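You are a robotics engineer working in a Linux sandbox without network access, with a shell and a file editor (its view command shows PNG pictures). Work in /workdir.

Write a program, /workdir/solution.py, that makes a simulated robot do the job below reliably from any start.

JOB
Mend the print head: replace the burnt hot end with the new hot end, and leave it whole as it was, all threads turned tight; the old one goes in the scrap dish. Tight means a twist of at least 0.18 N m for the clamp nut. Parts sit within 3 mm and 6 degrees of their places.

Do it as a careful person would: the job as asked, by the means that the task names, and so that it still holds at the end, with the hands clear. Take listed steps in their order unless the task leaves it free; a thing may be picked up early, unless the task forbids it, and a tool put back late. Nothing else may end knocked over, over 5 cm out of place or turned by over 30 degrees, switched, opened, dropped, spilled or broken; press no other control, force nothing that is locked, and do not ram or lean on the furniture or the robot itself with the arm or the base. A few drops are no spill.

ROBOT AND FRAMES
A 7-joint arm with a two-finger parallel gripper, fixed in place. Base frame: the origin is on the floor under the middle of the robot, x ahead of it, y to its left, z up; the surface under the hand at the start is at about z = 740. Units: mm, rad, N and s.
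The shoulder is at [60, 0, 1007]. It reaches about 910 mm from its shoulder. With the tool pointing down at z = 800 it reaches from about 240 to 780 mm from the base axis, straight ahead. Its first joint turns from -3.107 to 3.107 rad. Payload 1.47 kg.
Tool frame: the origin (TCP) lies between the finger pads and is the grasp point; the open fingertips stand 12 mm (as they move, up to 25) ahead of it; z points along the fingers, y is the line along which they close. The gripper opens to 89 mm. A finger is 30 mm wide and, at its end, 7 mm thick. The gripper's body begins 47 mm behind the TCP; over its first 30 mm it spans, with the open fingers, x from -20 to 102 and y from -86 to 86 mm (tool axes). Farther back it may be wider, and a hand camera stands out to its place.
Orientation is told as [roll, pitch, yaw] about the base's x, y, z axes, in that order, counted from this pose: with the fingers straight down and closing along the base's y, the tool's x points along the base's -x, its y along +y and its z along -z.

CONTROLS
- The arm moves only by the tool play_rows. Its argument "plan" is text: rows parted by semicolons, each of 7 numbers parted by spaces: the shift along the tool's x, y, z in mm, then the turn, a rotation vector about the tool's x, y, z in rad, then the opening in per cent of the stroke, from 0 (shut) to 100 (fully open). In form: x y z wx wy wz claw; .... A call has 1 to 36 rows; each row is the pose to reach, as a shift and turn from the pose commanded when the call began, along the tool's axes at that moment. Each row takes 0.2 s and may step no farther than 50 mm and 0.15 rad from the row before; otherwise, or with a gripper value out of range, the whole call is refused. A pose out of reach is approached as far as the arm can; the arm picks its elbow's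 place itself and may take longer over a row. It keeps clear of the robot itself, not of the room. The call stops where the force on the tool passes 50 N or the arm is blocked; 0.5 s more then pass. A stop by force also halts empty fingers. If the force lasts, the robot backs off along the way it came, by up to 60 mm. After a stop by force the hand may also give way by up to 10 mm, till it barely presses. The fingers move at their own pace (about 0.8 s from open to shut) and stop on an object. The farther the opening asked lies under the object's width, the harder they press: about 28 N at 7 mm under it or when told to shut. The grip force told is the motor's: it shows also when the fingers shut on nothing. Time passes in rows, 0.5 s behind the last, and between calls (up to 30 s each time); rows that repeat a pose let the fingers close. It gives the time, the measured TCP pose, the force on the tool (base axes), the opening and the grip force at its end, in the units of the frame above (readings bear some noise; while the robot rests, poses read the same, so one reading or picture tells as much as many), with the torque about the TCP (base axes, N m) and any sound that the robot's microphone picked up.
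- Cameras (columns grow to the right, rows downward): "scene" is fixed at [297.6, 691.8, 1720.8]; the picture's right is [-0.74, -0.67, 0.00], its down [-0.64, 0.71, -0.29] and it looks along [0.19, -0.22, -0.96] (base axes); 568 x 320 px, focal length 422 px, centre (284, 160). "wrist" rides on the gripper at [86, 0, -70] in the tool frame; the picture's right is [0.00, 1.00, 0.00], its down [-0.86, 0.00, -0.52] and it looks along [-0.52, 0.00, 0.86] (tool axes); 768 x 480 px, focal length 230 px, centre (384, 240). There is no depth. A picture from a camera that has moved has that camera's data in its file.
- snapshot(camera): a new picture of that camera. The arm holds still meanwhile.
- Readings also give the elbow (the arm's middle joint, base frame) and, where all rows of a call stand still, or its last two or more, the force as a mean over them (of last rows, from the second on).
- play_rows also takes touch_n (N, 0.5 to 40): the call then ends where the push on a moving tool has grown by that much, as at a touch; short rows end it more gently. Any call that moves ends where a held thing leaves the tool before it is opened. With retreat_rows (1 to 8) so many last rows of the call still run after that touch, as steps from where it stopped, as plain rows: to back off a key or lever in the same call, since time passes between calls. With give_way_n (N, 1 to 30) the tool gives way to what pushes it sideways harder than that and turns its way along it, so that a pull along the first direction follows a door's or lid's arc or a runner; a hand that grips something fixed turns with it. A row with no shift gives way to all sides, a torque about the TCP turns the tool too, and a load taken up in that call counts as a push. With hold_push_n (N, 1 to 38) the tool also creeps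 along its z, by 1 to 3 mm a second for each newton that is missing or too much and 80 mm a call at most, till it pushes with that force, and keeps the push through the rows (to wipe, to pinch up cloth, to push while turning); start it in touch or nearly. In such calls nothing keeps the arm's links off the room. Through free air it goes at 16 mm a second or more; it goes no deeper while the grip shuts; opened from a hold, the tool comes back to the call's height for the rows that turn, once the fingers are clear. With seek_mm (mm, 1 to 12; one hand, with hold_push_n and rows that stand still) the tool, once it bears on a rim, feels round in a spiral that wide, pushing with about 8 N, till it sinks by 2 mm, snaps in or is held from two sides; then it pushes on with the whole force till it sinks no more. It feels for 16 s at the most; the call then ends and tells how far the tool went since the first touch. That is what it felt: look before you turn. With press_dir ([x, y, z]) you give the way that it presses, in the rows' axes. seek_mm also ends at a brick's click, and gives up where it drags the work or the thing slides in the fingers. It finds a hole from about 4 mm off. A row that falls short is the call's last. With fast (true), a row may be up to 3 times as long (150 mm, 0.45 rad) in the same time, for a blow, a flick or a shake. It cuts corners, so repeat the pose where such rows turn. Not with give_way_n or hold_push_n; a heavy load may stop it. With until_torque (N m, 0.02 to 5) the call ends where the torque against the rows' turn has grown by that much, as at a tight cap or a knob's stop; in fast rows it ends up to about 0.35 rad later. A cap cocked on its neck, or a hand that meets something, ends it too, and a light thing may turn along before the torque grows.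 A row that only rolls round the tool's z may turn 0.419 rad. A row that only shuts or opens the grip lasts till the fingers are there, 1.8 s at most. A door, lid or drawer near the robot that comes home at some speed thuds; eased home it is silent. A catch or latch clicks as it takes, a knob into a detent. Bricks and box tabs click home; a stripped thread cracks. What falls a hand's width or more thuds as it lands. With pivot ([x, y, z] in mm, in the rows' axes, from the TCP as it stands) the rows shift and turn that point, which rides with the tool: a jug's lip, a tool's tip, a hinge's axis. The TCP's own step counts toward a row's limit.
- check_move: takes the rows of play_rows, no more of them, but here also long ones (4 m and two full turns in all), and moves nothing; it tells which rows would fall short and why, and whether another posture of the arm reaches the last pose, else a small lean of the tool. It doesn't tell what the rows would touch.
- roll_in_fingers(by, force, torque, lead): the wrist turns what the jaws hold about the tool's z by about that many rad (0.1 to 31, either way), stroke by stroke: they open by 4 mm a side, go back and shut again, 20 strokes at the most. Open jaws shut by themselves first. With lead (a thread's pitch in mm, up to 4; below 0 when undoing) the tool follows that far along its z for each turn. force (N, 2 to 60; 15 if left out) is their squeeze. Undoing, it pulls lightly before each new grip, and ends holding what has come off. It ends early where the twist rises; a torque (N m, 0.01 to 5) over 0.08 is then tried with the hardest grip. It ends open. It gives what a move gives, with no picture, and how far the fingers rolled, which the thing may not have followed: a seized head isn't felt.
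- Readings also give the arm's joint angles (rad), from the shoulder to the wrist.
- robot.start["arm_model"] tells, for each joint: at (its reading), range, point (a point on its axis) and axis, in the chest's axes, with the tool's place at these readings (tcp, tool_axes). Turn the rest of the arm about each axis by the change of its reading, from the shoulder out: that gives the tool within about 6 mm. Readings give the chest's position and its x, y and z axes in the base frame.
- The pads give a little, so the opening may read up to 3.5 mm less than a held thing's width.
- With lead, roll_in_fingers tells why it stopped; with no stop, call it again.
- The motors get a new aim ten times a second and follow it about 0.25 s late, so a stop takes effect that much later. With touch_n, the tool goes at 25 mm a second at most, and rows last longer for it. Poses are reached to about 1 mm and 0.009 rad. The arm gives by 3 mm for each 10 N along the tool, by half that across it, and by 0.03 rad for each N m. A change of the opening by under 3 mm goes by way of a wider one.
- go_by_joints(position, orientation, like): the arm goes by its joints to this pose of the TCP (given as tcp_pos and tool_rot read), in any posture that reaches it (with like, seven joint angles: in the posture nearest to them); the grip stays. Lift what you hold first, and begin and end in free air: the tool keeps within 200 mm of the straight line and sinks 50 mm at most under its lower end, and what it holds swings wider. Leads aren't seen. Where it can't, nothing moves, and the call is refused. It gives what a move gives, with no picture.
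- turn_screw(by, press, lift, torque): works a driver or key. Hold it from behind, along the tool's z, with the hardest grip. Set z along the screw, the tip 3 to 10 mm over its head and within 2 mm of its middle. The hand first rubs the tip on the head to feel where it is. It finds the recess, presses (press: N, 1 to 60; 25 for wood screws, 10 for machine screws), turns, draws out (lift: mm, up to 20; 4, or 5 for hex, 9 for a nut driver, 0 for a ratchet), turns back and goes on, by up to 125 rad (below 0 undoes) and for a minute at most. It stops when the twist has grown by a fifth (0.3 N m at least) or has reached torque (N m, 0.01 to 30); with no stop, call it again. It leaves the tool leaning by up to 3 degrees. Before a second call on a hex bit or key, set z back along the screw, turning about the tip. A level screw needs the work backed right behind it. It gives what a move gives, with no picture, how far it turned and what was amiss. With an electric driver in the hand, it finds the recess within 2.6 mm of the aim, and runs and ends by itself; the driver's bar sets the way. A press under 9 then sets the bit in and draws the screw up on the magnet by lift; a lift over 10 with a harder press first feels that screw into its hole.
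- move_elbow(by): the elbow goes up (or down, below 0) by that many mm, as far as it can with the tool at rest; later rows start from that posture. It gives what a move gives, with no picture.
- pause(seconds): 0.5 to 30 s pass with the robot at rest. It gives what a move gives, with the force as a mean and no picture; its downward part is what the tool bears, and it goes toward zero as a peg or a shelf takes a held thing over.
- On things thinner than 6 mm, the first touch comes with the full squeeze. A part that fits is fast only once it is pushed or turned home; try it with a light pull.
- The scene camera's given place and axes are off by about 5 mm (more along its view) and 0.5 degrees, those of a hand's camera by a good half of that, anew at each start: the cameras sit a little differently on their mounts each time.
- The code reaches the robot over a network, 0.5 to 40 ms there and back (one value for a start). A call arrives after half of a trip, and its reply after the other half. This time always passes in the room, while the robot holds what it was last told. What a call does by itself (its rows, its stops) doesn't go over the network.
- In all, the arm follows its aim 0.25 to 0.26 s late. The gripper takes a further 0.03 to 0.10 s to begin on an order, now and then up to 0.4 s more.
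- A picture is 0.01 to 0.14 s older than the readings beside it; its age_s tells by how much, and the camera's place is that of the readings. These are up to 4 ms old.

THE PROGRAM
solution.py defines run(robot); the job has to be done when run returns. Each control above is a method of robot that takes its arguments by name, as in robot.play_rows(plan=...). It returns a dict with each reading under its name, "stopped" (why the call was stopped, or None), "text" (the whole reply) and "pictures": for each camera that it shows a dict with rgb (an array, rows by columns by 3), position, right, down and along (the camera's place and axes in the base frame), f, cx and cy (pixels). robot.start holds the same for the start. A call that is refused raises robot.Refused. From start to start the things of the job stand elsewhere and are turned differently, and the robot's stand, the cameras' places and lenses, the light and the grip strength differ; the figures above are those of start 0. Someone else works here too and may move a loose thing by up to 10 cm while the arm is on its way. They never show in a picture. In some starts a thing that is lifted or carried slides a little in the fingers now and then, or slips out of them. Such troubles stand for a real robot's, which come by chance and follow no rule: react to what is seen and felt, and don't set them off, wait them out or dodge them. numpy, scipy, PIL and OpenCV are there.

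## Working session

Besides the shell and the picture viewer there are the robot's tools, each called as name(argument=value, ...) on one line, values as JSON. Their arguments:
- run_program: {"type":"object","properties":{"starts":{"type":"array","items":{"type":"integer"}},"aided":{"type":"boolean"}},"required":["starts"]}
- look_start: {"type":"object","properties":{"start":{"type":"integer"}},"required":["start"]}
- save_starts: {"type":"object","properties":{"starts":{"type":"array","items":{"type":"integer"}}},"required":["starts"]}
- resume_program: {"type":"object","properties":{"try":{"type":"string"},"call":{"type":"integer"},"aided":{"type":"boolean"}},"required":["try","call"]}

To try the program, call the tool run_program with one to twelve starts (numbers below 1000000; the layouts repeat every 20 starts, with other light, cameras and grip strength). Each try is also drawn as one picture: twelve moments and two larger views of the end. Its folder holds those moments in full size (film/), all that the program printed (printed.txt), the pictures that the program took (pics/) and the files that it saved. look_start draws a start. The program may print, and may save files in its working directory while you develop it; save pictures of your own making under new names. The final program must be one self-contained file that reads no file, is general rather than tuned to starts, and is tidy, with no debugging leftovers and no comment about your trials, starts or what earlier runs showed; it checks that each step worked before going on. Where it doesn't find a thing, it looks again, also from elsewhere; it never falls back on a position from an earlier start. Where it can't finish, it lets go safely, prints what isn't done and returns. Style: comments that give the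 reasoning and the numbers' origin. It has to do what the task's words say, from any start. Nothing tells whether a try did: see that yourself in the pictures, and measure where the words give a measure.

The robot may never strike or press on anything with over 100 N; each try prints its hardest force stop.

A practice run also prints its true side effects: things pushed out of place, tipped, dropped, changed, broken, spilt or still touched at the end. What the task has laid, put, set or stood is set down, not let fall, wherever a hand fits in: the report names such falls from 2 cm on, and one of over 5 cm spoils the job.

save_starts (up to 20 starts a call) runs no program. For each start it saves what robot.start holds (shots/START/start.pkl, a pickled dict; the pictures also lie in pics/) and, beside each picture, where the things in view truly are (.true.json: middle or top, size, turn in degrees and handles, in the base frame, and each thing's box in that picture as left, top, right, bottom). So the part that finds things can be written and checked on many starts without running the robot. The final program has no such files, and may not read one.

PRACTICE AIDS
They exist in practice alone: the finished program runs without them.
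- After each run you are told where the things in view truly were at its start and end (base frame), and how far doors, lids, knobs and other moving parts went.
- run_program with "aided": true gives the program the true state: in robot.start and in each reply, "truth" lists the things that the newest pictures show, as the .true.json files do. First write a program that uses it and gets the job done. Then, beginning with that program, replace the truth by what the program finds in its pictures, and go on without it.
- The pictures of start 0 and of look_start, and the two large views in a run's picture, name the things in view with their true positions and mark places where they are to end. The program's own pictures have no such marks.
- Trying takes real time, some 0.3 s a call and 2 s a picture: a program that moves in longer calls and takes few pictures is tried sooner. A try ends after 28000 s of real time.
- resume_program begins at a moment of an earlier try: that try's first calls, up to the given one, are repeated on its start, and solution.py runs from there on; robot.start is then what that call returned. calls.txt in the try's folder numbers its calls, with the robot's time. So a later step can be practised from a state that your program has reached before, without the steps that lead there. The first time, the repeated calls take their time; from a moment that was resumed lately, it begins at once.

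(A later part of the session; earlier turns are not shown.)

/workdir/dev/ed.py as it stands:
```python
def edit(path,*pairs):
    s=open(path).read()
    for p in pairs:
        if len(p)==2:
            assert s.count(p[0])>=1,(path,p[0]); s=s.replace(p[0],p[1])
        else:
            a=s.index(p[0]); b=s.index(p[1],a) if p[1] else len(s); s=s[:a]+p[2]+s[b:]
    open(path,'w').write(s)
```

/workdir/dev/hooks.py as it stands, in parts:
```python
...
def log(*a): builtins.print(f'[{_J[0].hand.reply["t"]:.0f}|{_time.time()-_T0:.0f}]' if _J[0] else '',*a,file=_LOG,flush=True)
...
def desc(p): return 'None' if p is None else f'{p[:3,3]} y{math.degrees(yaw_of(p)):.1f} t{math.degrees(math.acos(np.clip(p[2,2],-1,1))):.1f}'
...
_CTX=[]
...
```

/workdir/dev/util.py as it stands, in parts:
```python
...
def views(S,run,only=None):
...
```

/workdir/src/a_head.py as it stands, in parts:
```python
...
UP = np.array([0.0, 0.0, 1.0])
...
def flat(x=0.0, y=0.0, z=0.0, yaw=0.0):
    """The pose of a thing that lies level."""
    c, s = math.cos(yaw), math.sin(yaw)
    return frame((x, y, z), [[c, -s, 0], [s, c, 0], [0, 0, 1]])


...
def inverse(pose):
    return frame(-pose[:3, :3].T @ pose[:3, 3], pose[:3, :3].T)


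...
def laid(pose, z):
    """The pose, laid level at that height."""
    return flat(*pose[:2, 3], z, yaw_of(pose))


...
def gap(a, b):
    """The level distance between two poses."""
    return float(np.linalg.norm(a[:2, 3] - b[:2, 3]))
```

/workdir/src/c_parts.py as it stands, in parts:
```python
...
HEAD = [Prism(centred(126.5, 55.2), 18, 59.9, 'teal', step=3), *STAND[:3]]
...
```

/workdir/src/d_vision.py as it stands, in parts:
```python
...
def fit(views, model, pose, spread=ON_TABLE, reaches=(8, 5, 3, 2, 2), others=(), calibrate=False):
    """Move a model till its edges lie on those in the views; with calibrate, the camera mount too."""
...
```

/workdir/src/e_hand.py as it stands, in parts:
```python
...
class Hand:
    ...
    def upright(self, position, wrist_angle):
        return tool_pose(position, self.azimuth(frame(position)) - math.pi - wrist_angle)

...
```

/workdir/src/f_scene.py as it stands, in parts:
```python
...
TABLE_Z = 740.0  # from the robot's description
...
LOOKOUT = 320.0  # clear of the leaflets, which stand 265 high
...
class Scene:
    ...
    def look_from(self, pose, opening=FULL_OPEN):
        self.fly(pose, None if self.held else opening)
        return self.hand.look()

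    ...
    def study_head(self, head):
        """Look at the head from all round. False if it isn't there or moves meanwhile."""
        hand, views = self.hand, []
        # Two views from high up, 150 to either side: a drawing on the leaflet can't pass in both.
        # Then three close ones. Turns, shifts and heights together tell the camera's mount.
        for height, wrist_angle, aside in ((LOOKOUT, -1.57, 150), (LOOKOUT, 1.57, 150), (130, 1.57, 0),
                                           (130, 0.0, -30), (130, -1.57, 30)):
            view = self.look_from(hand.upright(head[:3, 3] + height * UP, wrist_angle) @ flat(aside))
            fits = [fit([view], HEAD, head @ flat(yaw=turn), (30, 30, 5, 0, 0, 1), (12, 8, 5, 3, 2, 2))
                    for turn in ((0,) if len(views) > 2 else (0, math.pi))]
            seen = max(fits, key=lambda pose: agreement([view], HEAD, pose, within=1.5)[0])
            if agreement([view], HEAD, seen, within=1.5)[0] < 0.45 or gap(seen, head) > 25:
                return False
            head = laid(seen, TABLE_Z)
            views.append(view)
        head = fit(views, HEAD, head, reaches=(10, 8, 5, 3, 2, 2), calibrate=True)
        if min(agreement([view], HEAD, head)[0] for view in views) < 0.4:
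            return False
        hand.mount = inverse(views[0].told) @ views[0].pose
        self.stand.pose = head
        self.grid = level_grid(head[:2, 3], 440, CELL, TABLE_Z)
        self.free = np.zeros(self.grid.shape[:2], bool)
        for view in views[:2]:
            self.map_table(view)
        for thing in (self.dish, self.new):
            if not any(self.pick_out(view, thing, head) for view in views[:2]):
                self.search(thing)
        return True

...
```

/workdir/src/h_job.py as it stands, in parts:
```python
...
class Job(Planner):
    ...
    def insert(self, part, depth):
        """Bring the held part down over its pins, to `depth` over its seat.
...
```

View /tmp/m.png

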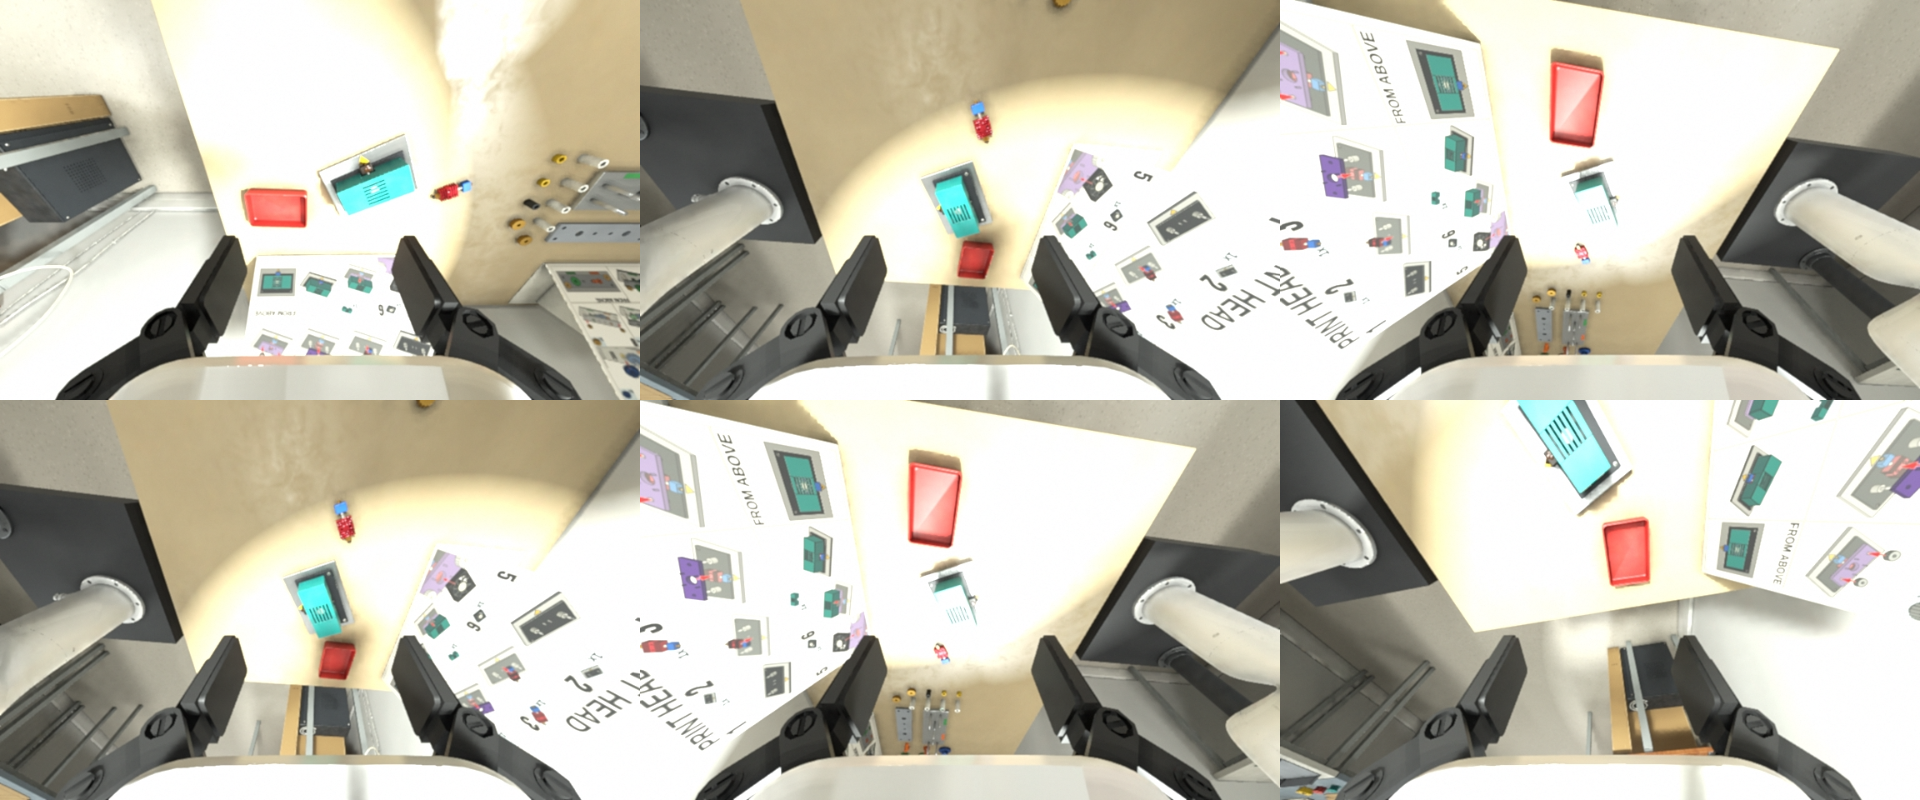

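```bash
cd /workdir; python3 - <<'E'
import sys; sys.path.insert(0,'dev')
from ed import edit
edit('src/f_scene.py',
('''        hand, views = self.hand, []
        # Two views from high up''','''        hand.mount = inverse(views[0].told)''',
'''        hand, views, shares = self.hand, [], []
        # Two views from high up and far apart: a drawing on the leaflet can't pass in both.
        # Then three close ones. Turns, shifts and heights together tell the camera's mount.
        # Glare can wash the head out from one side, so each list has places to spare.
        high = [(-1.57, 150), (1.57, 150), (2.4, 100), (-2.4, 100), (1.57, 0), (-1.57, 0)]
        close = [(1.57, 0), (0, -30), (-1.57, 30), (-2.4, 0), (-0.8, -30), (0.8, -30), (2.4, 0)]
        while len(views) < 5:
            height, places = (LOOKOUT, high) if len(views) < 2 else (130, close)
            if not places:
                return False
            wrist_angle, aside = places.pop(0)
            view = self.look_from(hand.upright(head[:3, 3] + height * UP, wrist_angle) @ flat(aside))
            fits = [fit([view], HEAD, head @ flat(yaw=turn), (30, 30, 5, 0, 0, 1), (12, 8, 5, 3, 2, 2))
                    for turn in ((0,) if len(views) > 2 else (0, math.pi))]
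            seen = max(fits, key=lambda pose: agreement([view], HEAD, pose, within=1.5)[0])
            if agreement([view], HEAD, seen, within=1.5)[0] > 0.45:
                if gap(seen, head) > 25:
                    return False
                head = laid(seen, TABLE_Z)
                views.append(view)
                shares.append(agreement([view], HEAD, seen)[0])
        head = fit(views, HEAD, head, reaches=(10, 8, 5, 3, 2, 2), calibrate=True)
        # If the head has stayed put, the one pose suits each view about as well as that view's own did.
        if any(agreement([view], HEAD, head)[0] < 0.65 * share for view, share in zip(views, shares)):
            return False
'''))
E
sed -n '/def study_head/,/def map_table/p' src/f_scene.py
cat > dev/w1.py <<'E'
_agr=agreement
def agreement(views,model,pose,*a,**k):
    r=_agr(views,model,pose,*a,**k)
    if _CTX and _CTX[-1][0]=='study_head' and model is HEAD: log('    head ag',getattr(views[0],'n',None),k,r,desc(pose))
    return r
E
dev/build.sh dev/w1.py
```

```text
    def study_head(self, head):
        """Look at the head from all round. False if it isn't there or moves meanwhile."""
        hand, views, shares = self.hand, [], []
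        # Two views from high up and far apart: a drawing on the leaflet can't pass in both.
        # Then three close ones. Turns, shifts and heights together tell the camera's mount.
        # Glare can wash the head out from one side, so each list has places to spare.
        high = [(-1.57, 150), (1.57, 150), (2.4, 100), (-2.4, 100), (1.57, 0), (-1.57, 0)]
        close = [(1.57, 0), (0, -30), (-1.57, 30), (-2.4, 0), (-0.8, -30), (0.8, -30), (2.4, 0)]
        while len(views) < 5:
            height, places = (LOOKOUT, high) if len(views) < 2 else (130, close)
            if not places:
                return False
            wrist_angle, aside = places.pop(0)
            view = self.look_from(hand.upright(head[:3, 3] + height * UP, wrist_angle) @ flat(aside))
            fits = [fit([view], HEAD, head @ flat(yaw=turn), (30, 30, 5, 0, 0, 1), (12, 8, 5, 3, 2, 2))
                    for turn in ((0,) if len(views) > 2 else (0, math.pi))]
            seen = max(fits, key=lambda pose: agreement([view], HEAD, pose, within=1.5)[0])
            if agreement([view], HEAD, seen, within=1.5)[0] > 0.45:
                if gap(seen, head) > 25:
                    return False
                head = laid(seen, TABLE_Z)
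                views.append(view)
                shares.append(agreement([view], HEAD, seen)[0])
        head = fit(views, HEAD, head, reaches=(10, 8, 5, 3, 2, 2), calibrate=True)
        # If the head has stayed put, the one pose suits each view about as well as that view's own did.
        if any(agreement([view], HEAD, head)[0] < 0.65 * share for view, share in zip(views, shares)):
            return False
        hand.mount = inverse(views[0].told) @ views[0].pose
        self.stand.pose = head
        self.grid = level_grid(head[:2, 3], 440, CELL, TABLE_Z)
        self.free = np.zeros(self.grid.shape[:2], bool)
        for view in views[:2]:
            self.map_table(view)
        for thing in (self.dish, self.new):
            if not any(self.pick_out(view, thing, head) for view in views[:2]):
                self.search(thing)
        return True

    def map_table(self, view):
```

run_program(starts=[53109])

```text
start 53109: the program ran to its end; ended at 886 s after 316 calls; force stops 0; side effects: none; picture: runs/040_start53109/film.png
truly, at the start (base frame, mm): print head stand middle [540.0, 53.0, 765.0], turned -65.0 degrees; new hot end middle [564.0, 229.0, 747.0], turned -155.0 degrees; clamp bar middle [540.0, 53.0, 780.0], turned -65.0 degrees; cooling fan middle [540.0, 53.0, 785.0], turned -65.0 degrees; fan cowl middle [540.0, 53.0, 779.0], turned -65.0 degrees; burnt hot end middle [532.0, 49.0, 765.0], turned -65.0 degrees; dish top [605.0, -136.0, 744.0], turned -92.0 degrees; scrap dish middle [605.0, -136.0, 754.0], turned -92.0 degrees; print head leaflet middle [852.0, 2.0, 873.0], turned -89.0 degrees
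truly, at the end (base frame, mm): print head stand middle [540.0, 53.0, 765.0], turned -65.0 degrees; new hot end middle [532.0, 49.0, 765.0], turned -65.0 degrees; clamp bar middle [539.0, 54.0, 780.0], turned -65.0 degrees; cooling fan middle [539.0, 54.0, 785.0], turned -65.0 degrees; fan cowl middle [540.0, 53.0, 779.0], turned -64.0 degrees; burnt hot end middle [606.0, -137.0, 751.0], turned 178.0 degrees; dish top [605.0, -136.0, 744.0], turned -92.0 degrees; scrap dish middle [605.0, -136.0, 754.0], turned -92.0 degrees; print head leaflet middle [852.0, 2.0, 873.0], turned -89.0 degrees; long spacer middle [595.0, 410.0, 751.0], turned -90.0 degrees; thumb nut middle [650.0, 410.0, 747.0], turned -90.0 degrees
Trying again: the stand is not where it was.
The new hot end is in, the head is whole and tight, and the burnt one is in the scrap dish.
```

```bash
cd /workdir; grep -v '^\S*    #' runs/040_start53109/log.txt | cut -c1-190 | head -220
```

```text
[5|5]   -> spot_stand [540.28  51.33 740.  ] y-65.0 t0.0
[8|8]     head ag 4 {'within': 1.5} (0.8555555555555555, 360) [538.57  55.28 741.44] y-65.0 t0.0
[8|8]     head ag 4 {'within': 1.5} (0.616504854368932, 412) [538.64  55.12 741.13] y115.0 t0.0
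[8|8]     head ag 4 {'within': 1.5} (0.8555555555555555, 360) [538.57  55.28 741.44] y-65.0 t0.0
[8|8]     head ag 4 {} (0.8027777777777778, 360) [538.57  55.28 741.44] y-65.0 t0.0
[15|12]     head ag 7 {'within': 1.5} (0.4029126213592233, 412) [543.4   55.51 736.64] y-65.1 t0.0
[15|12]     head ag 7 {'within': 1.5} (0.31666666666666665, 360) [543.47  53.49 740.5 ] y114.4 t0.0
[15|12]     head ag 7 {'within': 1.5} (0.4029126213592233, 412) [543.4   55.51 736.64] y-65.1 t0.0
[17|15]     head ag 9 {'within': 1.5} (0.8015665796344648, 383) [542.71  51.77 739.67] y-65.0 t0.0
[17|15]     head ag 9 {'within': 1.5} (0.6873239436619718, 355) [541.75  50.87 741.  ] y114.7 t0.0
[17|15]     head ag 9 {'within': 1.5} (0.8015665796344648, 383) [542.71  51.77 739.67] y-65.0 t0.0
[17|15]     head ag 9 {} (0.7571801566579635, 383) [542.71  51.77 739.67] y-65.0 t0.0
[21|19]     head ag 12 {'within': 1.5} (0.43902439024390244, 410) [541.72  52.84 740.54] y-65.0 t0.0
[21|19]     head ag 12 {'within': 1.5} (0.3409090909090909, 352) [541.54  52.35 745.19] y115.0 t0.0
[21|19]     head ag 12 {'within': 1.5} (0.43902439024390244, 410) [541.72  52.84 740.54] y-65.0 t0.0
[25|23]     head ag 14 {'within': 1.5} (0.8710691823899371, 318) [541.41  53.78 740.71] y-64.9 t0.0
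[25|23]     head ag 14 {'within': 1.5} (0.6519174041297935, 339) [541.47  53.84 740.82] y115.1 t0.0
[25|23]     head ag 14 {'within': 1.5} (0.8710691823899371, 318) [541.41  53.78 740.71] y-64.9 t0.0
[25|23]     head ag 14 {} (0.8207547169811321, 318) [541.41  53.78 740.71] y-64.9 t0.0
[28|26]     head ag 16 {'within': 1.5} (0.833810888252149, 349) [539.69  54.66 741.42] y-64.9 t0.0
[28|26]     head ag 16 {'within': 1.5} (0.833810888252149, 349) [539.69  54.66 741.42] y-64.9 t0.0
[28|26]     head ag 16 {} (0.7593123209169055, 349) [539.69  54.66 741.42] y-64.9 t0.0
[30|28]     head ag 18 {'within': 1.5} (0.8114754098360656, 366) [538.93  53.87 741.45] y-64.9 t0.0
[30|28]     head ag 18 {'within': 1.5} (0.8114754098360656, 366) [538.93  53.87 741.45] y-64.9 t0.0
[30|28]     head ag 18 {} (0.7650273224043715, 366) [538.93  53.87 741.45] y-64.9 t0.0
[30|29]     head ag 4 {} (0.7972222222222223, 360) [540.35  53.45 740.  ] y-64.7 t0.0
[30|29]     head ag 9 {} (0.6736292428198434, 383) [540.35  53.45 740.  ] y-64.7 t0.0
[30|29]     head ag 14 {} (0.7861635220125787, 318) [540.35  53.45 740.  ] y-64.7 t0.0
[30|29]     head ag 16 {} (0.7363896848137536, 349) [540.35  53.45 740.  ] y-64.7 t0.0
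[30|29]     head ag 18 {} (0.7240437158469946, 366) [540.35  53.45 740.  ] y-64.7 t0.0
[30|30]   -> best_match scrap dish [ 604.15 -137.42  740.  ] y88.5 t0.0 (0.8333333333333334, 114) 
[30|34]   -> best_match new hot end [569.23 220.77 740.  ] y-154.1 t0.0 (0.875, 136) 
[30|34]   -> study_head True [540.35  53.45 740.  ] y-64.7 t0.0 mount [-0.68  0.44  1.65] [ 0.04  5.85 -0.76]
[30|34] #18 take_off cowl
[38|39]   pic21 stand [540.36  53.34 740.  ] y-64.9 t0.0 d[ 0.11 -0.03  0.  ] ag 0.74/201  
[38|39]   pic21 cowl [540.38  53.17 758.  ] y-64.9 t0.0 d[ 0.16 -0.06  0.  ] ag 0.90/148  
[43|42]   -> take_hold cowl True tool [540.2  52.9 794.3] lean 0 grasp [ 0.4   0.44 36.3 ] down [-0. -0. -1.] o 55.4 q [-0.1  0.3  0.3  2.2 -0.1  0.6 -1.8]
[45|45] #25 park cowl
[54|54]   -> set_down True -0.0 lean 0 q [-0.4  0.2  0.1  2.4 -0.   0.5 -1.9]
[57|58]   pic32 cowl [ 468.01 -147.54  740.  ] y-91.1 t0.0 d[ 1.   -0.32  0.  ] ag 0.96/148  
[57|58] #32 take_off fan
[61|61]   pic35 stand [540.33  53.38 740.  ] y-64.6 t0.0 d[-0.05 -0.01  0.  ] ag 0.65/201  
[61|61]   pic35 fan [540.49  53.04 780.  ] y-64.3 t0.0 d[ 0.37 -0.    0.  ] ag 0.95/110  
[65|64]   -> take_hold fan True tool [540.4  53.4 805.7] lean 0 grasp [-0.04 -0.12 25.7 ] down [-0. -0. -1.] o 40.0 q [-0.1  0.3  0.3  2.2 -0.1  0.7 -1.8]
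[66|65] #39 park fan
[74|74]   -> set_down True 0.3 lean 0 q [ 0.1  0.4  0.4  2.3 -0.2  0.5 -1.7]
[76|76]   pic45 fan [466.05 217.35 740.  ] y-42.7 t0.0 d[1.32 1.08 0.  ] ag 0.85/110  
[76|76] #45 take_off first nut
[80|80]   pic48 stand [540.74  52.88 740.  ] y-64.7 t0.0 d[0.62 0.15 0.  ] ag 0.72/176  
[80|80]   pic48 first nut [521.45  92.98 780.  ] y-64.6 t0.0 d[-0.49 -0.27  0.  ] ag 0.84/50  
[83|83]   -> take_hold first nut True tool [521.1  92.7 814.9] lean 0 grasp [-0.03  0.7  34.9 ] down [-0. -0. -1.] o 25.3 q [-0.1  0.2  0.3  2.2 -0.1  0.7 -1.5]
[83|83] #51 unscrew first nut
[152|147] #62 park first nut
[159|153]   -> set_down True 1.1 lean 0 q [-0.1  0.2  0.5  2.6 -0.2  0.5 -2.1]
[162|156]   pic68 first nut [408.31 161.38 740.  ] y-28.5 t0.0 d[ 0.   -0.08  0.  ] ag 1.00/50  
[162|156] #68 take_off second nut
[166|160]   pic71 stand [540.22  53.3  740.  ] y-64.6 t0.0 d[-0.6  -0.29  0.  ] ag 0.76/224  
[166|160]   pic71 second nut [559.02  13.56 780.  ] y-64.6 t0.0 d[-0.03 -0.06  0.  ] ag 0.82/50  
[170|162]   -> take_hold second nut True tool [558.8  13.3 814.2] lean 0 grasp [ 0.31  0.3  34.2 ] down [-0. -0. -1.] o 25.7 q [-0.3  0.3  0.3  2.1 -0.1  0.7 -1.5]
[170|162] #74 unscrew second nut
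[240|230] #85 park second nut
[248|237]   -> set_down True 1.6 lean 0 q [-0.5  0.   0.4  2.7 -0.   0.4 -2.2]
[250|240]   pic91 second nut [400.05 -46.13 740.  ] y-53.0 t0.0 d[-0.51  0.01  0.  ] ag 0.66/50  
[250|240] #91 take_off clamp bar
[254|244]   pic94 stand [540.15  53.3  740.  ] y-64.6 t0.0 d[-0.03 -0.05  0.  ] ag 0.78/198  
[254|244]   pic94 clamp bar [540.02  53.03 772.  ] y-64.1 t0.0 d[ 0.19 -0.24  0.  ] ag 0.92/167  
[258|248]   -> take_hold clamp bar True tool [539.8  54.2 798.4] lean 0 grasp [-0.91 -0.07 26.4 ] down [-0. -0. -1.] o 45.8 q [-0.3  0.3  0.4  2.2 -0.2  0.7 -1.7]
[260|249] #98 park clamp bar
[268|259]   -> set_down True -0.1 lean 0 q [-0.3 -0.1  0.6  2.9  0.2  0.4 -2.1]
[270|261]   pic104 clamp bar [337.74  84.13 740.  ] y-53.7 t0.0 d[1.89 0.34 0.  ] ag 1.00/170  
[270|261] #104 scrap burnt hot end
[276|266]   pic107 stand [539.49  53.65 740.  ] y-64.6 t0.0 d[-0.6  -0.46  0.  ] ag 0.71/248  
[276|266]   pic107 burnt hot end [539.28  53.52 758.  ] y-64.6 t0.0 d[ 0.03 -0.24  0.  ] ag 0.84/137  
[280|269]   -> take_hold burnt hot end True tool [539.5  53.5 791.4] lean 0 grasp [ 0.18 -0.01 33.4 ] down [-0. -0. -1.] o 30.0 q [-0.4  0.4  0.6  2.2 -0.3  0.7 -0.1]
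[285|276]   pic113 scrap dish [ 606.44 -135.79  740.  ] y87.7 t0.0 d[ 1.69 -2.24  0.  ] ag 0.76/72  
[290|281]   -> set_down True 0.0 lean 0 q [-0.4  0.6  0.1  1.8 -0.1  0.7  1.4]
[292|284]   pic119 scrap dish [ 606.08 -135.92  740.  ] y88.1 t0.0 d[-0.14  0.35  0.  ] ag 0.79/77  
[292|285]   pic120 burnt hot end [ 606.21 -145.42  744.  ] y177.7 t0.0 d[-0.67 -0.3   0.  ] ag 0.72/136  
[292|285] #120 put_on new hot end
[299|290]   pic123 new hot end [568.59 221.96 740.  ] y-154.9 t0.0 d[ 0.05 -1.35  0.  ] ag 0.62/136  
[302|293]   pic127 new hot end [568.62 222.21 740.  ] y-154.9 t0.0 d[-0.74 -0.21  0.  ] ag 0.66/106  
[302|293]   -> take_hold new hot end True tool [567.9 222.  772.9] lean 0 grasp [ 0.12 -0.68 32.9 ] down [-0. -0. -1.] o 30.2 q [ 0.1  0.6  0.3  1.9 -0.2  0.7  1.7]
[302|293] #127 insert new hot end
[309|303]   pic130 stand [539.53  53.51 740.  ] y-64.6 t0.0 d[ 0.15 -0.01  0.  ] ag 0.72/243  
[309|303]   pic130 new hot end [540.53  52.27 771.21] y-64.4 t0.1 d[ 0.02  0.07 -1.29] ag 0.72/109  
[312|306]    over seat [ 0.11 -0.37  7.9 ] y0.3 t0.1 F [-0.5 -0.3  0.4]
[312|306]    over seat [ 0.11 -0.37  7.9 ] y0.3 t0.1 F [-0.5 -0.3  0.4]
[312|309]   pic134 stand [539.37  53.43 740.  ] y-64.6 t0.0 d[-0.   -0.18  0.  ] ag 0.67/240  
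[312|309]   pic134 new hot end [538.85  53.78 771.57] y-63.7 t0.1 d[ 0.06 -0.03 -1.33] ag 0.65/109  
[317|315]    over seat [-0.6  -0.29  0.  ] y0.2 t0.1 F [-0.5 -0.6  0.9]
[320|321]   pic140 stand [539.46  53.65 740.  ] y-64.6 t0.0 d[-0.16  0.18  0.  ] ag 0.72/248  
[320|321]   pic140 new hot end [540.13  53.36 758.  ] y-64.5 t0.0 d[0.55 0.47 0.  ] ag 0.84/136  
[320|321] #140 put_on clamp bar
[328|328]   pic143 clamp bar [337.84  84.06 740.  ] y-53.8 t0.0 d[0.11 0.04 0.  ] ag 1.00/170  
[332|332]   pic147 clamp bar [338.6  84.3 740. ] y-54.1 t0.0 d[0.26 0.21 0.  ] ag 1.00/131  
[332|332]   -> take_hold clamp bar True tool [338.2  84.5 765.1] lean 0 grasp [-0.4   0.21 25.1 ] down [-0. -0. -1.] o 45.8 q [-0.3 -0.1  0.6  2.9  0.2  0.4 -2.1]
[332|332] #147 insert clamp bar
[337|341]   pic150 stand [540.28  53.49 740.  ] y-64.7 t0.0 d[0.5  0.66 0.  ] ag 0.74/176  
[337|342]   pic150 clamp bar [541.04  53.27 795.61] y-64.6 t0.3 d[-0.01  0.21  0.01] ag 0.70/131  
[340|346]    over seat [ 0.13  0.81 18.5 ] y0.2 t0.3 F [ 1.1 -0.3  0. ]
[340|346]    over seat [ 0.13  0.81 18.5 ] y0.2 t0.3 F [ 1.1 -0.3  0. ]
[341|348]   pic154 stand [540.15  53.46 740.  ] y-64.5 t0.0 d[-0.03 -0.12  0.  ] ag 0.61/173  
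[341|349]   pic154 clamp bar [539.87  55.51 797.44] y-64.5 t0.3 d[-0.01 -0.22  0.04] ag 0.66/131  
[344|353]    over seat [-0.87  0.29 18.9 ] y0.0 t0.1 F [ 0.6  0.5 -0.2]
[344|353]    over seat [-0.87  0.29 18.9 ] y0.0 t0.1 F [ 0.6  0.5 -0.2]
[345|356]   pic158 stand [539.8   53.42 740.  ] y-64.7 t0.0 d[-0.11 -0.33  0.  ] ag 0.66/176  
[345|356]   pic158 clamp bar [539.98  53.37 796.98] y-64.6 t0.1 d[-0.02 -0.06  0.38] ag 0.70/131  
[351|365]    over seat [ 0.37 -0.25 -0.  ] y0.2 t0.1 F [ 1.3 -0.5  0.8]
[354|371]   pic164 stand [540.09  53.33 740.  ] y-64.6 t0.0 d[0.2  0.22 0.  ] ag 0.74/196  
[354|371]   pic164 clamp bar [539.87  53.8  772.  ] y-64.7 t0.0 d[-0.52  0.01  0.  ] ag 0.84/167  
[354|371] #164 put_on first nut
[360|376]   pic167 first nut [407.73 161.26 740.  ] y-28.2 t0.0 d[-0.46 -0.39  0.  ] ag 0.90/50  
[364|380]   pic171 first nut [407.91 160.53 740.  ] y-27.7 t0.0 d[ 0.61 -0.43  0.  ] ag 0.93/42  
[364|380]   -> take_hold first nut True tool [407.8 160.7 768.4] lean 0 grasp [-0.2   0.02 28.4 ] down [-0. -0. -1.] o 25.8 q [-0.2  0.2  0.6  2.6 -0.2  0.5 -1.4]
[364|380] #171 insert first nut
[368|387]   pic174 stand [540.15  52.88 740.  ] y-64.6 t0.0 d[ 0.44 -0.14  0.  ] ag 0.66/173  
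[368|387]   pic174 first nut [521.17  93.49 796.59] y-41.4 t0.3 d[ 0.01 -0.02 -0.61] ag 0.76/42  
[371|391]    over seat [ 0.24 -0.22  5.9 ] y23.0 t0.0 F [-1.1 -1.2 -0.9]
[371|391] #176 screw_on first nut
[520|577]   pic193 stand [540.14  52.79 740.  ] y-64.5 t0.0 d[ 0.07 -0.05  0.  ] ag 0.65/156  
[520|577]   pic193 first nut [520.8   93.12 780.  ] y-64.4 t0.0 d[-0.72 -0.12  0.  ] ag 0.84/50  
[520|577] #193 put_on second nut
[525|581]   pic196 second nut [399.86 -45.51 740.  ] y-52.9 t0.0 d[-0.61  0.23  0.  ] ag 0.76/50  
[529|586]   pic200 second nut [398.64 -45.5  740.  ] y-53.0 t0.0 d[-0.07 -0.3   0.  ] ag 0.95/40  
[529|586]   -> take_hold second nut True tool [398.9 -45.6 768.2] lean 0 grasp [ 0.01 -0.27 28.2 ] down [-0. -0. -1.] o 25.2 q [-0.3  0.   0.2  2.7 -0.   0.4 -1.6]
[529|586] #200 insert second nut
[534|593]   pic203 stand [540.04  53.48 740.  ] y-64.6 t0.0 d[-0.66  0.21  0.  ] ag 0.74/195  
[534|593]   pic203 second nut [558.99  11.88 796.67] y-44.1 t0.2 d[0.01 0.19 0.67] ag 0.82/40  
[536|597]    over seat [-0.16  0.39 10.3 ] y21.0 t0.2 F [-1.4  0.   0.3]
[538|599]   pic207 stand [539.87  53.42 740.  ] y-64.6 t0.0 d[-0.02 -0.18  0.  ] ag 0.73/200  
[538|600]   pic207 second nut [558.49  15.06 795.88] y-43.6 t0.1 d[0.   0.01 0.68] ag 0.85/40  
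[541|603]    over seat [ 0.28 -0.17  5.4 ] y21.0 t0.2 F [-0.4 -0.5  0.6]
[541|603] #209 screw_on second nut
[701|775]   pic226 stand [539.71  53.94 740.  ] y-64.4 t0.0 d[-0.54  0.08  0.  ] ag 0.38/231 REJECTED 
[701|775]   pic226 second nut [559.3   13.33 780.  ] y-64.6 t0.0 d[0.54 0.35 0.  ] ag 0.26/50 REJECTED 
[701|775] #226 look_round second nut
[711|783]   -> spot_stand [540.35  53.72 740.  ] y-64.6 t0.0
[711|784]   -> spot_stand None
[711|784]   -> spot_stand [539.79  53.88 740.  ] y-64.8 t0.0
[711|795]   -> best_match second nut [558.26  14.92 780.19] y-64.7 t4.7 (0.8, 150) 
[711|795]   -> look_round second nut True fitted True [558.84  13.81 780.  ] y-64.7 t0.0 stand [540.02  53.58 740.  ] y-64.7 t0.0
[711|795] #232 put_on fan
[730|805]   pic235 fan [466.05 217.35 740.  ] y-42.7 t0.0 d[-0.  0.  0.] ag 0.00/110 REJECTED 
[730|805] #235 look_round fan
[739|815]   -> spot_stand [535.43  63.23 740.  ] y-65.1 t0.0
[739|816]   -> spot_stand [539.34  53.41 740.  ] y-64.9 t0.0
[739|816]   -> spot_stand None
[739|825]   -> best_match fan [412.48 162.16 741.1 ] y-42.7 t2.9 (0.9818181818181818, 330) 
[739|825]   -> look_round fan True fitted False [412.38 161.93 740.  ] y-42.8 t0.0 stand [539.63  53.33 740.  ] y-65.1 t0.0
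[762|837]   pic245 fan [412.55 160.74 740.  ] y-42.4 t0.0 d[ 0.93 -0.76  0.  ] ag 0.95/110  
[765|840]   pic249 fan [412.42 160.07 740.  ] y-42.5 t0.0 d[ 0.37 -0.18  0.  ] ag 0.96/70  
[765|840]   -> take_hold fan True tool [412.  160.7 765.2] lean 0 grasp [-0.84 -0.05 25.2 ] down [-0. -0. -1.] o 39.8 q [ 0.6  0.2 -0.2  2.6  0.1  0.4 -2. ]
[765|840] #249 insert fan
[770|846]   pic252 stand [539.84  53.28 740.  ] y-64.8 t0.0 d[0.14 0.17 0.  ] ag 0.72/176  
[770|846]   pic252 fan [539.37  52.76 794.67] y-65.2 t0.3 d[-0.03  0.07 -0.94] ag 0.90/70  
[774|850]    over seat [ 0.35 -0.22 -0.3 ] y-0.0 t0.3 F [-0.2 -1.4  0.6]
[778|855]   pic258 stand [539.84  53.28 740.  ] y-64.7 t0.0 d[-0.01 -0.    0.  ] ag 0.67/199  
[778|855]   pic258 fan [539.26  53.9  780.  ] y-65.5 t0.0 d[-0.81 -0.25  0.  ] ag 0.97/110  
[778|855] #258 put_on cowl
[782|859]   pic261 cowl [ 467.96 -147.72  740.  ] y-91.1 t0.0 d[ 0.18 -0.04  0.  ] ag 0.99/148  
[786|863]   pic265 cowl [ 467.67 -147.65  740.  ] y-90.9 t0.0 d[-0.07  0.07  0.  ] ag 0.98/122  
[786|863]   -> take_hold cowl True tool [ 467.6 -147.4  778.3] lean 0 grasp [-0.33 -0.04 38.3 ] down [-0. -0. -1.] o 55.5 q [ 0.2  0.3 -0.6  2.4  0.3  0.5 -2.1]
[786|863] #265 insert cowl
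[793|872]   pic269 stand [538.65  52.   740.  ] y-66.4 t0.0 d[ 0.65 -1.62  0.  ] ag 0.41/87 REJECTED 
[793|872] PRINT Trying again: the stand is not where it was.
[793|872] #269 park cowl
[802|885]   -> set_down True 0.1 lean 0 q [ 0.2  0.3 -0.5  2.4  0.3  0.6 -2.1]
[805|888]   pic276 cowl [ 472.28 -147.37  740.  ] y-90.7 t0.0 d[ 0.82 -0.06  0.  ] ag 0.86/148  
[805|888] #276 look_round stand
[816|898]   -> spot_stand [539.93  53.55 740.  ] y-64.9 t0.0
[816|899]   -> spot_stand [539.67  53.67 740.  ] y-64.7 t0.0
[816|899]   -> spot_stand None
[816|899]   -> look_round stand True fitted False [539.88  53.68 740.  ] y-64.7 t0.0 stand [539.88  53.68 740.  ] y-64.7 t0.0
[816|899] #282 look_round cowl
[835|915]   -> spot_stand None
[835|915]   -> spot_stand None
[835|915]   -> spot_stand None
[835|926]   -> best_match cowl [ 473.52 -146.63  739.59] y-90.5 t1.4 (0.7882882882882883, 444) 
[835|926]   -> look_round cowl True fitted False [ 473.03 -146.55  740.  ] y-90.5 t0.0 stand [539.88  53.68 740.  ] y-64.7 t0.0
[835|926] #291 put_on cowl
[851|935]   pic294 cowl [ 472.39 -147.8   740.  ] y-90.7 t0.0 d[ 1.25 -0.63  0.  ] ag 0.90/148  
[855|939]   pic298 cowl [ 471.92 -147.19  740.  ] y-90.6 t0.0 d[-0.61  0.01  0.  ] ag 0.94/122  
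[855|939]   -> take_hold cowl True tool [ 471.9 -147.8  779. ] lean 0 grasp [ 0.61 -0.07 39.  ] down [-0. -0. -1.] o 55.5 q [-0.3  0.2 -0.   2.4  0.   0.5 -1.9]
[855|939] #298 insert cowl
[862|950]   pic302 stand [540.07  53.7  740.  ] y-64.5 t0.0 d[0.06 0.18 0.  ] ag 0.77/87  
[862|950]   pic302 cowl [541.19  53.63 800.29] y-65.1 t0.0 d[ 0.04  0.03 -0.31] ag 0.89/122  
[867|957]    over seat [ 0.17  0.88 21.3 ] y-0.0 t0.3 F [-0.3 -0.5 -0.1]
[869|961]    over seat [ 0.44  1.34 20.31] y0.2 t1.5 F [-1.66  0.53  9.57]
[870|964]   pic307 stand [540.1   53.21 740.  ] y-64.7 t0.0 d[ 0.46 -0.19  0.  ] ag 0.60/85  
[870|965]   pic307 cowl [539.21  53.85 793.74] y-64.8 t1.9 d[ 0.11 -0.11 -0.08] ag 0.77/122  
[878|975]    over seat [ 0.21 -0.42  0.  ] y0.2 t0.1 F [ 0.4 -0.3  0.6]
[882|982]   pic314 stand [540.09  53.38 740.  ] y-64.9 t0.0 d[-0.15  0.07  0.  ] ag 0.75/201  
[882|982]   pic314 cowl [540.17  53.35 758.  ] y-64.7 t0.0 d[0.06 0.06 0.  ] ag 0.92/148  
[882|982] PRINT The new hot end is in, the head is whole and tight, and the burnt one is in the scrap dish.
[886|984] end
```

View /workdir/runs/040_start53109/film.png

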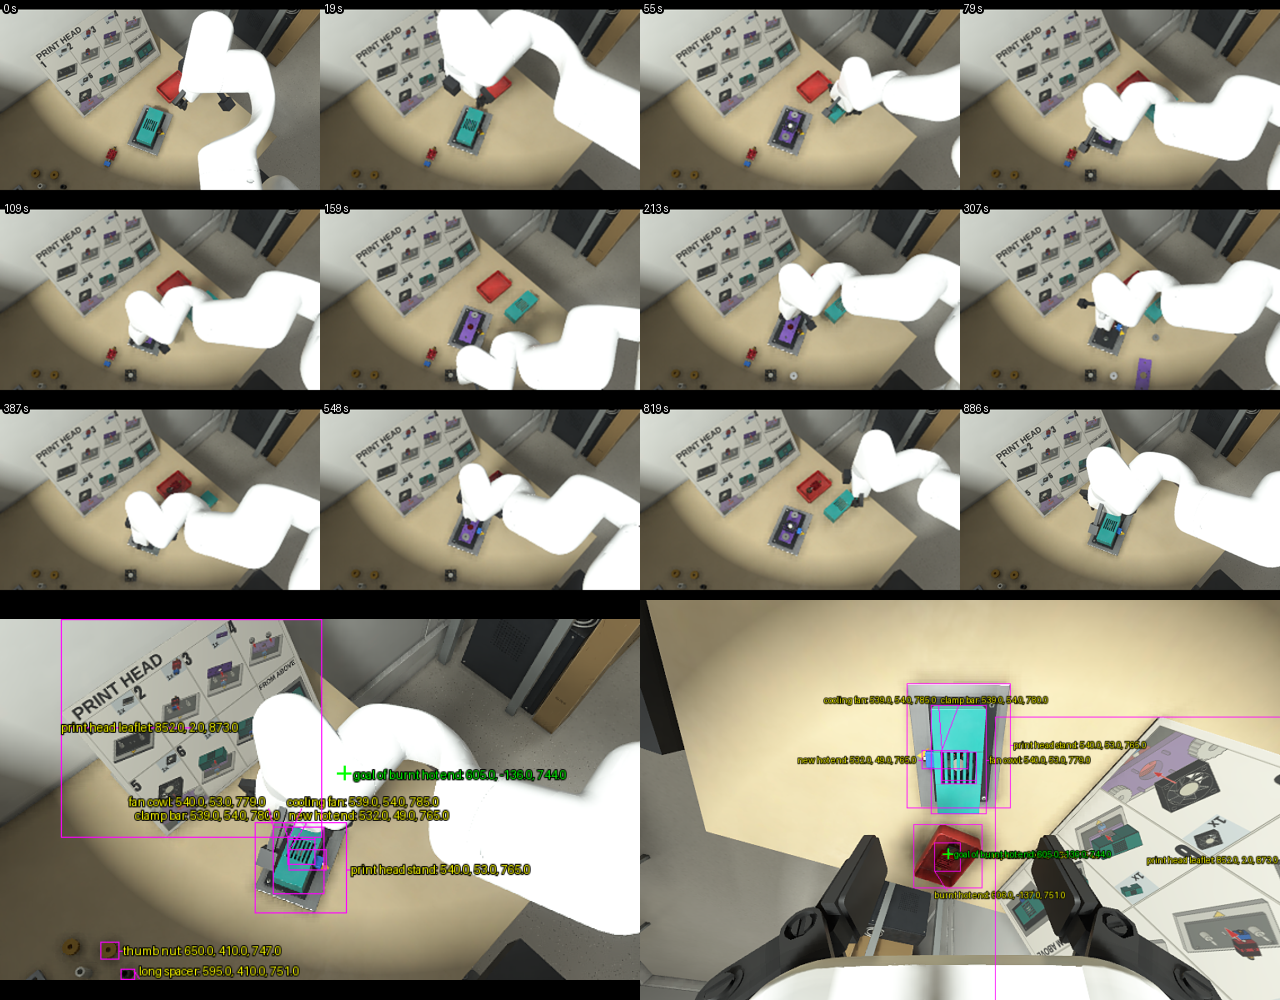

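```bash
cd /workdir; python3 - <<'E'
import cv2,numpy as np
d='runs/040_start53109/'
fs=['v226','v269','v302','v193']
ims=[cv2.imread(d+f+'.png') for f in fs]
cv2.imwrite('/tmp/m.png',np.vstack([np.hstack(ims[:2]),np.hstack(ims[2:])]))
E
cat src/g_plan.py
```

```text
# ------------------------------------------------------- grips and free places

# pose: the tool's. square: the same without any skew. down: the side on which the part can then be
# set down, in its own frame. final: the grip serves to fit it.
Grip = namedtuple('Grip', 'pose square width opening down final')
LEANS = [nudge([0, 0, 0, 0, lean, 0]) for lean in np.arange(64) * math.pi / 32]


class Planner(Scene):
    """Chooses where to take a part and where to lay it.

    A part in the head or flat on the table is taken from straight above. Else the
    tool leans about the line along which the fingers close: that adds reach, meets
    a fallen part squarely, and lets it be set down a quarter turn on.
    """

    def upright_grip(self, part):
        """The grip that also serves at the part's seat, or None if the arm has none."""
        hand, pose, seat = self.hand, self.place_of(part), self.stand.pose @ part.seat
        lift = part.tip + finger_reach(part.width)
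        if not part.period:
            # A nut on its stud is held 5.8 higher: there the fingers turn above the fan's pins.
            tools = [hand.upright(pose[:3, 3] + (lift + THREAD * part.fitted) * UP, -math.pi / 2)]
        else:
            tools = []
            for turn in yaw_of(part.holds[0].pose) + np.array([0, math.pi]):
                here, there = (tool_pose(p[:3, 3] + lift * UP, yaw_of(p) + turn) for p in (pose, seat))
                if max(abs(hand.wrist_angle(here)), abs(hand.wrist_angle(there))) < WRIST_SWING:
                    tools.append(here)
        for tool in tools:
            if hand.slack(tool) > (1 if part.fitted else 8):
                return Grip(tool, tool, part.width, part.width + 14, -UP, True)
        return None

    def grips(self, part, pose, yaws=(0,), margin=8):
        """The ways to take the part at this pose, best first: one for each pair of faces and way round.

        The fingers may come askew by one of the `yaws`; the pads square the part as they shut.
        A clash, or a quarter turn that is left to do, costs 30 points; all else only a few.
        """
        hand, leaflets = self.hand, self.leaflets()
        tight, wide = self.relief(part, 1), self.relief(part, margin)

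        def rate(hold, face, axes, skew):
            """With the tool turned like that: the best spot for each side that the part could be laid on."""
            square, reach = face @ axes, finger_reach(hold.width)
            tool = about(face[:3, 3], skew) @ square
            across = tool[:3, 1] @ face[:3, :3]
            deeper = hold.width / 2 * abs(tool[:3, 2] @ face[:3, 1])  # so that neither pad covers less
            tool = tool @ flat(z=deeper - reach)
            opening, lean = np.abs(across) @ hold.sizes + 11, tilt_of(tool)
            shifts, corners = hold.tips @ face[:3, :3].T, apply(pose, part.corners) - face[:3, 3]
            usable = hand.reaches(tool, shifts)
            if not usable.any() or opening > FULL_OPEN + 2:
                return
            cover, fingers = hold.cover(axes[:3, :3]), square[:3, 2]
            points = hand_points(hold.width, min(opening, FULL_OPEN))
            # The part may reach 45 in between the fingers; then come their links.
            usable &= ((cover > 0) & (shifts @ fingers - (corners @ fingers).min() < 45)
                       & (shifts[:, 2] + apply(tool, points)[:, 2].min() > TABLE_Z + 1))
            if not usable.any():
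                return
            shifts = shifts[usable]
            room = (wide if lean > 0.5 else tight).clearance(apply(tool, points) + shifts[:, None])
            merit = (4 * np.minimum(room, 1.5) - 30 * (room < -1) + 6 * cover[usable]
                     - 0.06 * np.linalg.norm(shifts, axis=1) - 15 * turn_between(skew, frame())
                     + 2 * self.bare_share(tool @ flat(90), 0, 60))  # keeps the camera off the leaflets
            points = (points - reach * UP) @ square[:3, :3].T
            for down in (*face[:3, ::2].T[:2], *-face[:3, ::2].T[:2]):
                side, lean_then = down @ pose[:3, :3], math.acos(np.clip(fingers @ down, -1, 1))
                # Where a fingertip reaches the table first, the part goes the last few mm alone.
                drop = np.maximum((points @ down).max() + 1 + shifts @ down - (corners @ down).max(), 0)
                daring = lean > 0.5 and down[2] > -0.3  # a turn over can wait for a roomier place
                scores = np.where((drop < 6) & ((room > 1) | (not daring)), merit - drop, -np.inf)
                best = frame(shifts[scores.argmax()])
                if (lean_then < MOST_LEAN and np.isfinite(scores.max())
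                        and (not daring or leaflets.clearance(apply(best @ tool, WRIST)) > 0)):
                    yield (scores.max() - 3 * (lean ** 2 + lean_then ** 2) - 30 * part.turns_to_go(side),
                           Grip(best @ tool, best @ square, hold.width, min(opening, FULL_OPEN), side, False))

        found = []
        for hold, spin, way in itertools.product(part.holds, part.spins(pose), (0, math.pi)):
            face = pose @ flat(yaw=spin) @ hold.pose
            if abs(face[2, 1]) < 0.8:  # else a finger would have to get under the part
                skews = [flat(yaw=yaw) for yaw in yaws]
                if abs(face[2, 1]) > 0.2:  # by a slanting part the lower finger may fit at half the slant
                    skews.append(turning(face[:3, 1], face[:3, 1] * [1, 1, 0.5]))
                rated = [option for lean in LEANS for skew in skews
                         for option in rate(hold, face, lean @ flat(yaw=way), skew)]
                found += sorted(rated, key=lambda option: option[0])[-1:]
        return [grip for _, grip in sorted(found, key=lambda option: -option[0])]

    def grip_for(self, part):
        """The grip to try next. Each miss passes on to the next best."""
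        if part.fitted or self.on_table(part) and not part.misses:
            grip = self.upright_grip(part)
            if grip and (part.fitted or self.relief(part, 1).clearance(
                    apply(grip.pose, hand_points(grip.width, grip.opening))) > 1):
                return grip
        # Only a lean towards a far part adds reach, so that may have to be taken askew.
        grips = [] if part.fitted else self.grips(part, part.pose) or self.grips(part, part.pose, (-0.4, 0.4))
        if not grips:
            raise Stuck(f'the {part.name} is out of reach')
        return grips[part.misses % len(grips)]

    def backed(self, part, grip, by):
        """The grip's pose, drawn up along the pads till the fingertips are `by` over the part."""
        way = UP - grip.pose[2, 1] * grip.pose[:3, 1]
        way /= np.linalg.norm(way)
        tips = apply(grip.pose, lattice([-15, 15], 0, finger_reach(grip.width)))
        depth = (apply(self.place_of(part), part.model[0].corners) @ way).max() - (tips @ way).min()
        return frame(way * (depth + by)) @ grip.pose

    def free_spots(self, part):
        """The middles of bare patches of table for this part: first those handy to the stand and the arm."""
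        free = np.pad(self.free & ~self.footprints(12, but=part), 1)
        room = CELL * ndimage.distance_transform_edt(free)[1:-1, 1:-1]
        reach, away = self.distances(self.hand.shoulder), self.distances(self.stand.pose[:, 3])
        # What slips mostly lands beside the stand, so a lane stays open round that.
        cost = np.abs(away - 130 - part.room) + 0.3 * np.abs(reach - 450)
        cost[(room < part.room) | (reach < 270) | (reach > 660)] = np.inf
        if part.misses and part.pose is not None:  # where a grip has failed, it would again
            cost[self.distances(part.pose[:, 3]) < 60] = np.inf
        while np.isfinite(cost.min()):
            spot = self.grid.reshape(-1, 3)[cost.argmin()]
            yield spot
            cost[self.distances(spot) < 25] = np.inf

    def parking_place(self, part, turn):
        """A pose on free table for the held part; if not upright there, one where it can be turned on."""
        hand, pose = self.hand, part.settled(self.place_of(part), self.down)
        tool, points = pose @ inverse(self.grasp), hand_points(self.pinched, self.pinched + 14)
        tool = raised(tool, max(0, TABLE_Z + 1 - apply(tool, points)[:, 2].min()))
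        wrist, plain, turns = hand.wrist_angle(tool), tilt_of(tool) < 0.3, part.turns_to_go(self.down)
        # The wrist keeps its angle, short of its ends, but for the turn asked. A lean goes sideways.
        sideways = np.outer([-1, 1], [1.0, 1.3, 1.6, 1.9]).ravel()
        angles = ([np.clip(wrist, -2.2, 2.2) + turn] if plain and not turns
                  else sideways[np.abs(sideways - wrist).argsort()])
        relief, leaflets, goals = self.relief(part, 8), self.leaflets(), []
        for spot, angle in itertools.product(self.free_spots(part), angles):
            swing = hand.azimuth(frame(spot)) - hand.azimuth(pose) + wrist - angle
            move = flat(*spot[:2], 0, swing) @ flat(*-apply(pose, part.centre)[:2])
            if plain or (hand.reaches(move @ tool) and relief.clearance(apply(move @ tool, points)) > 0
                         and leaflets.clearance(apply(move @ tool, WRIST)) > 0):
                goals.append(move @ pose)
                if not turns or any(part.turns_to_go(grip.down) < turns
                                    for grip in self.grips(part, goals[-1], margin=14)[:1]):
                    return goals[-1]
            if len(goals) == 160:  # enough thought: it may settle better than planned
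                break
        if not goals:
            raise Stuck(f'there is no free table for the {part.name}')
        return goals[0]
```

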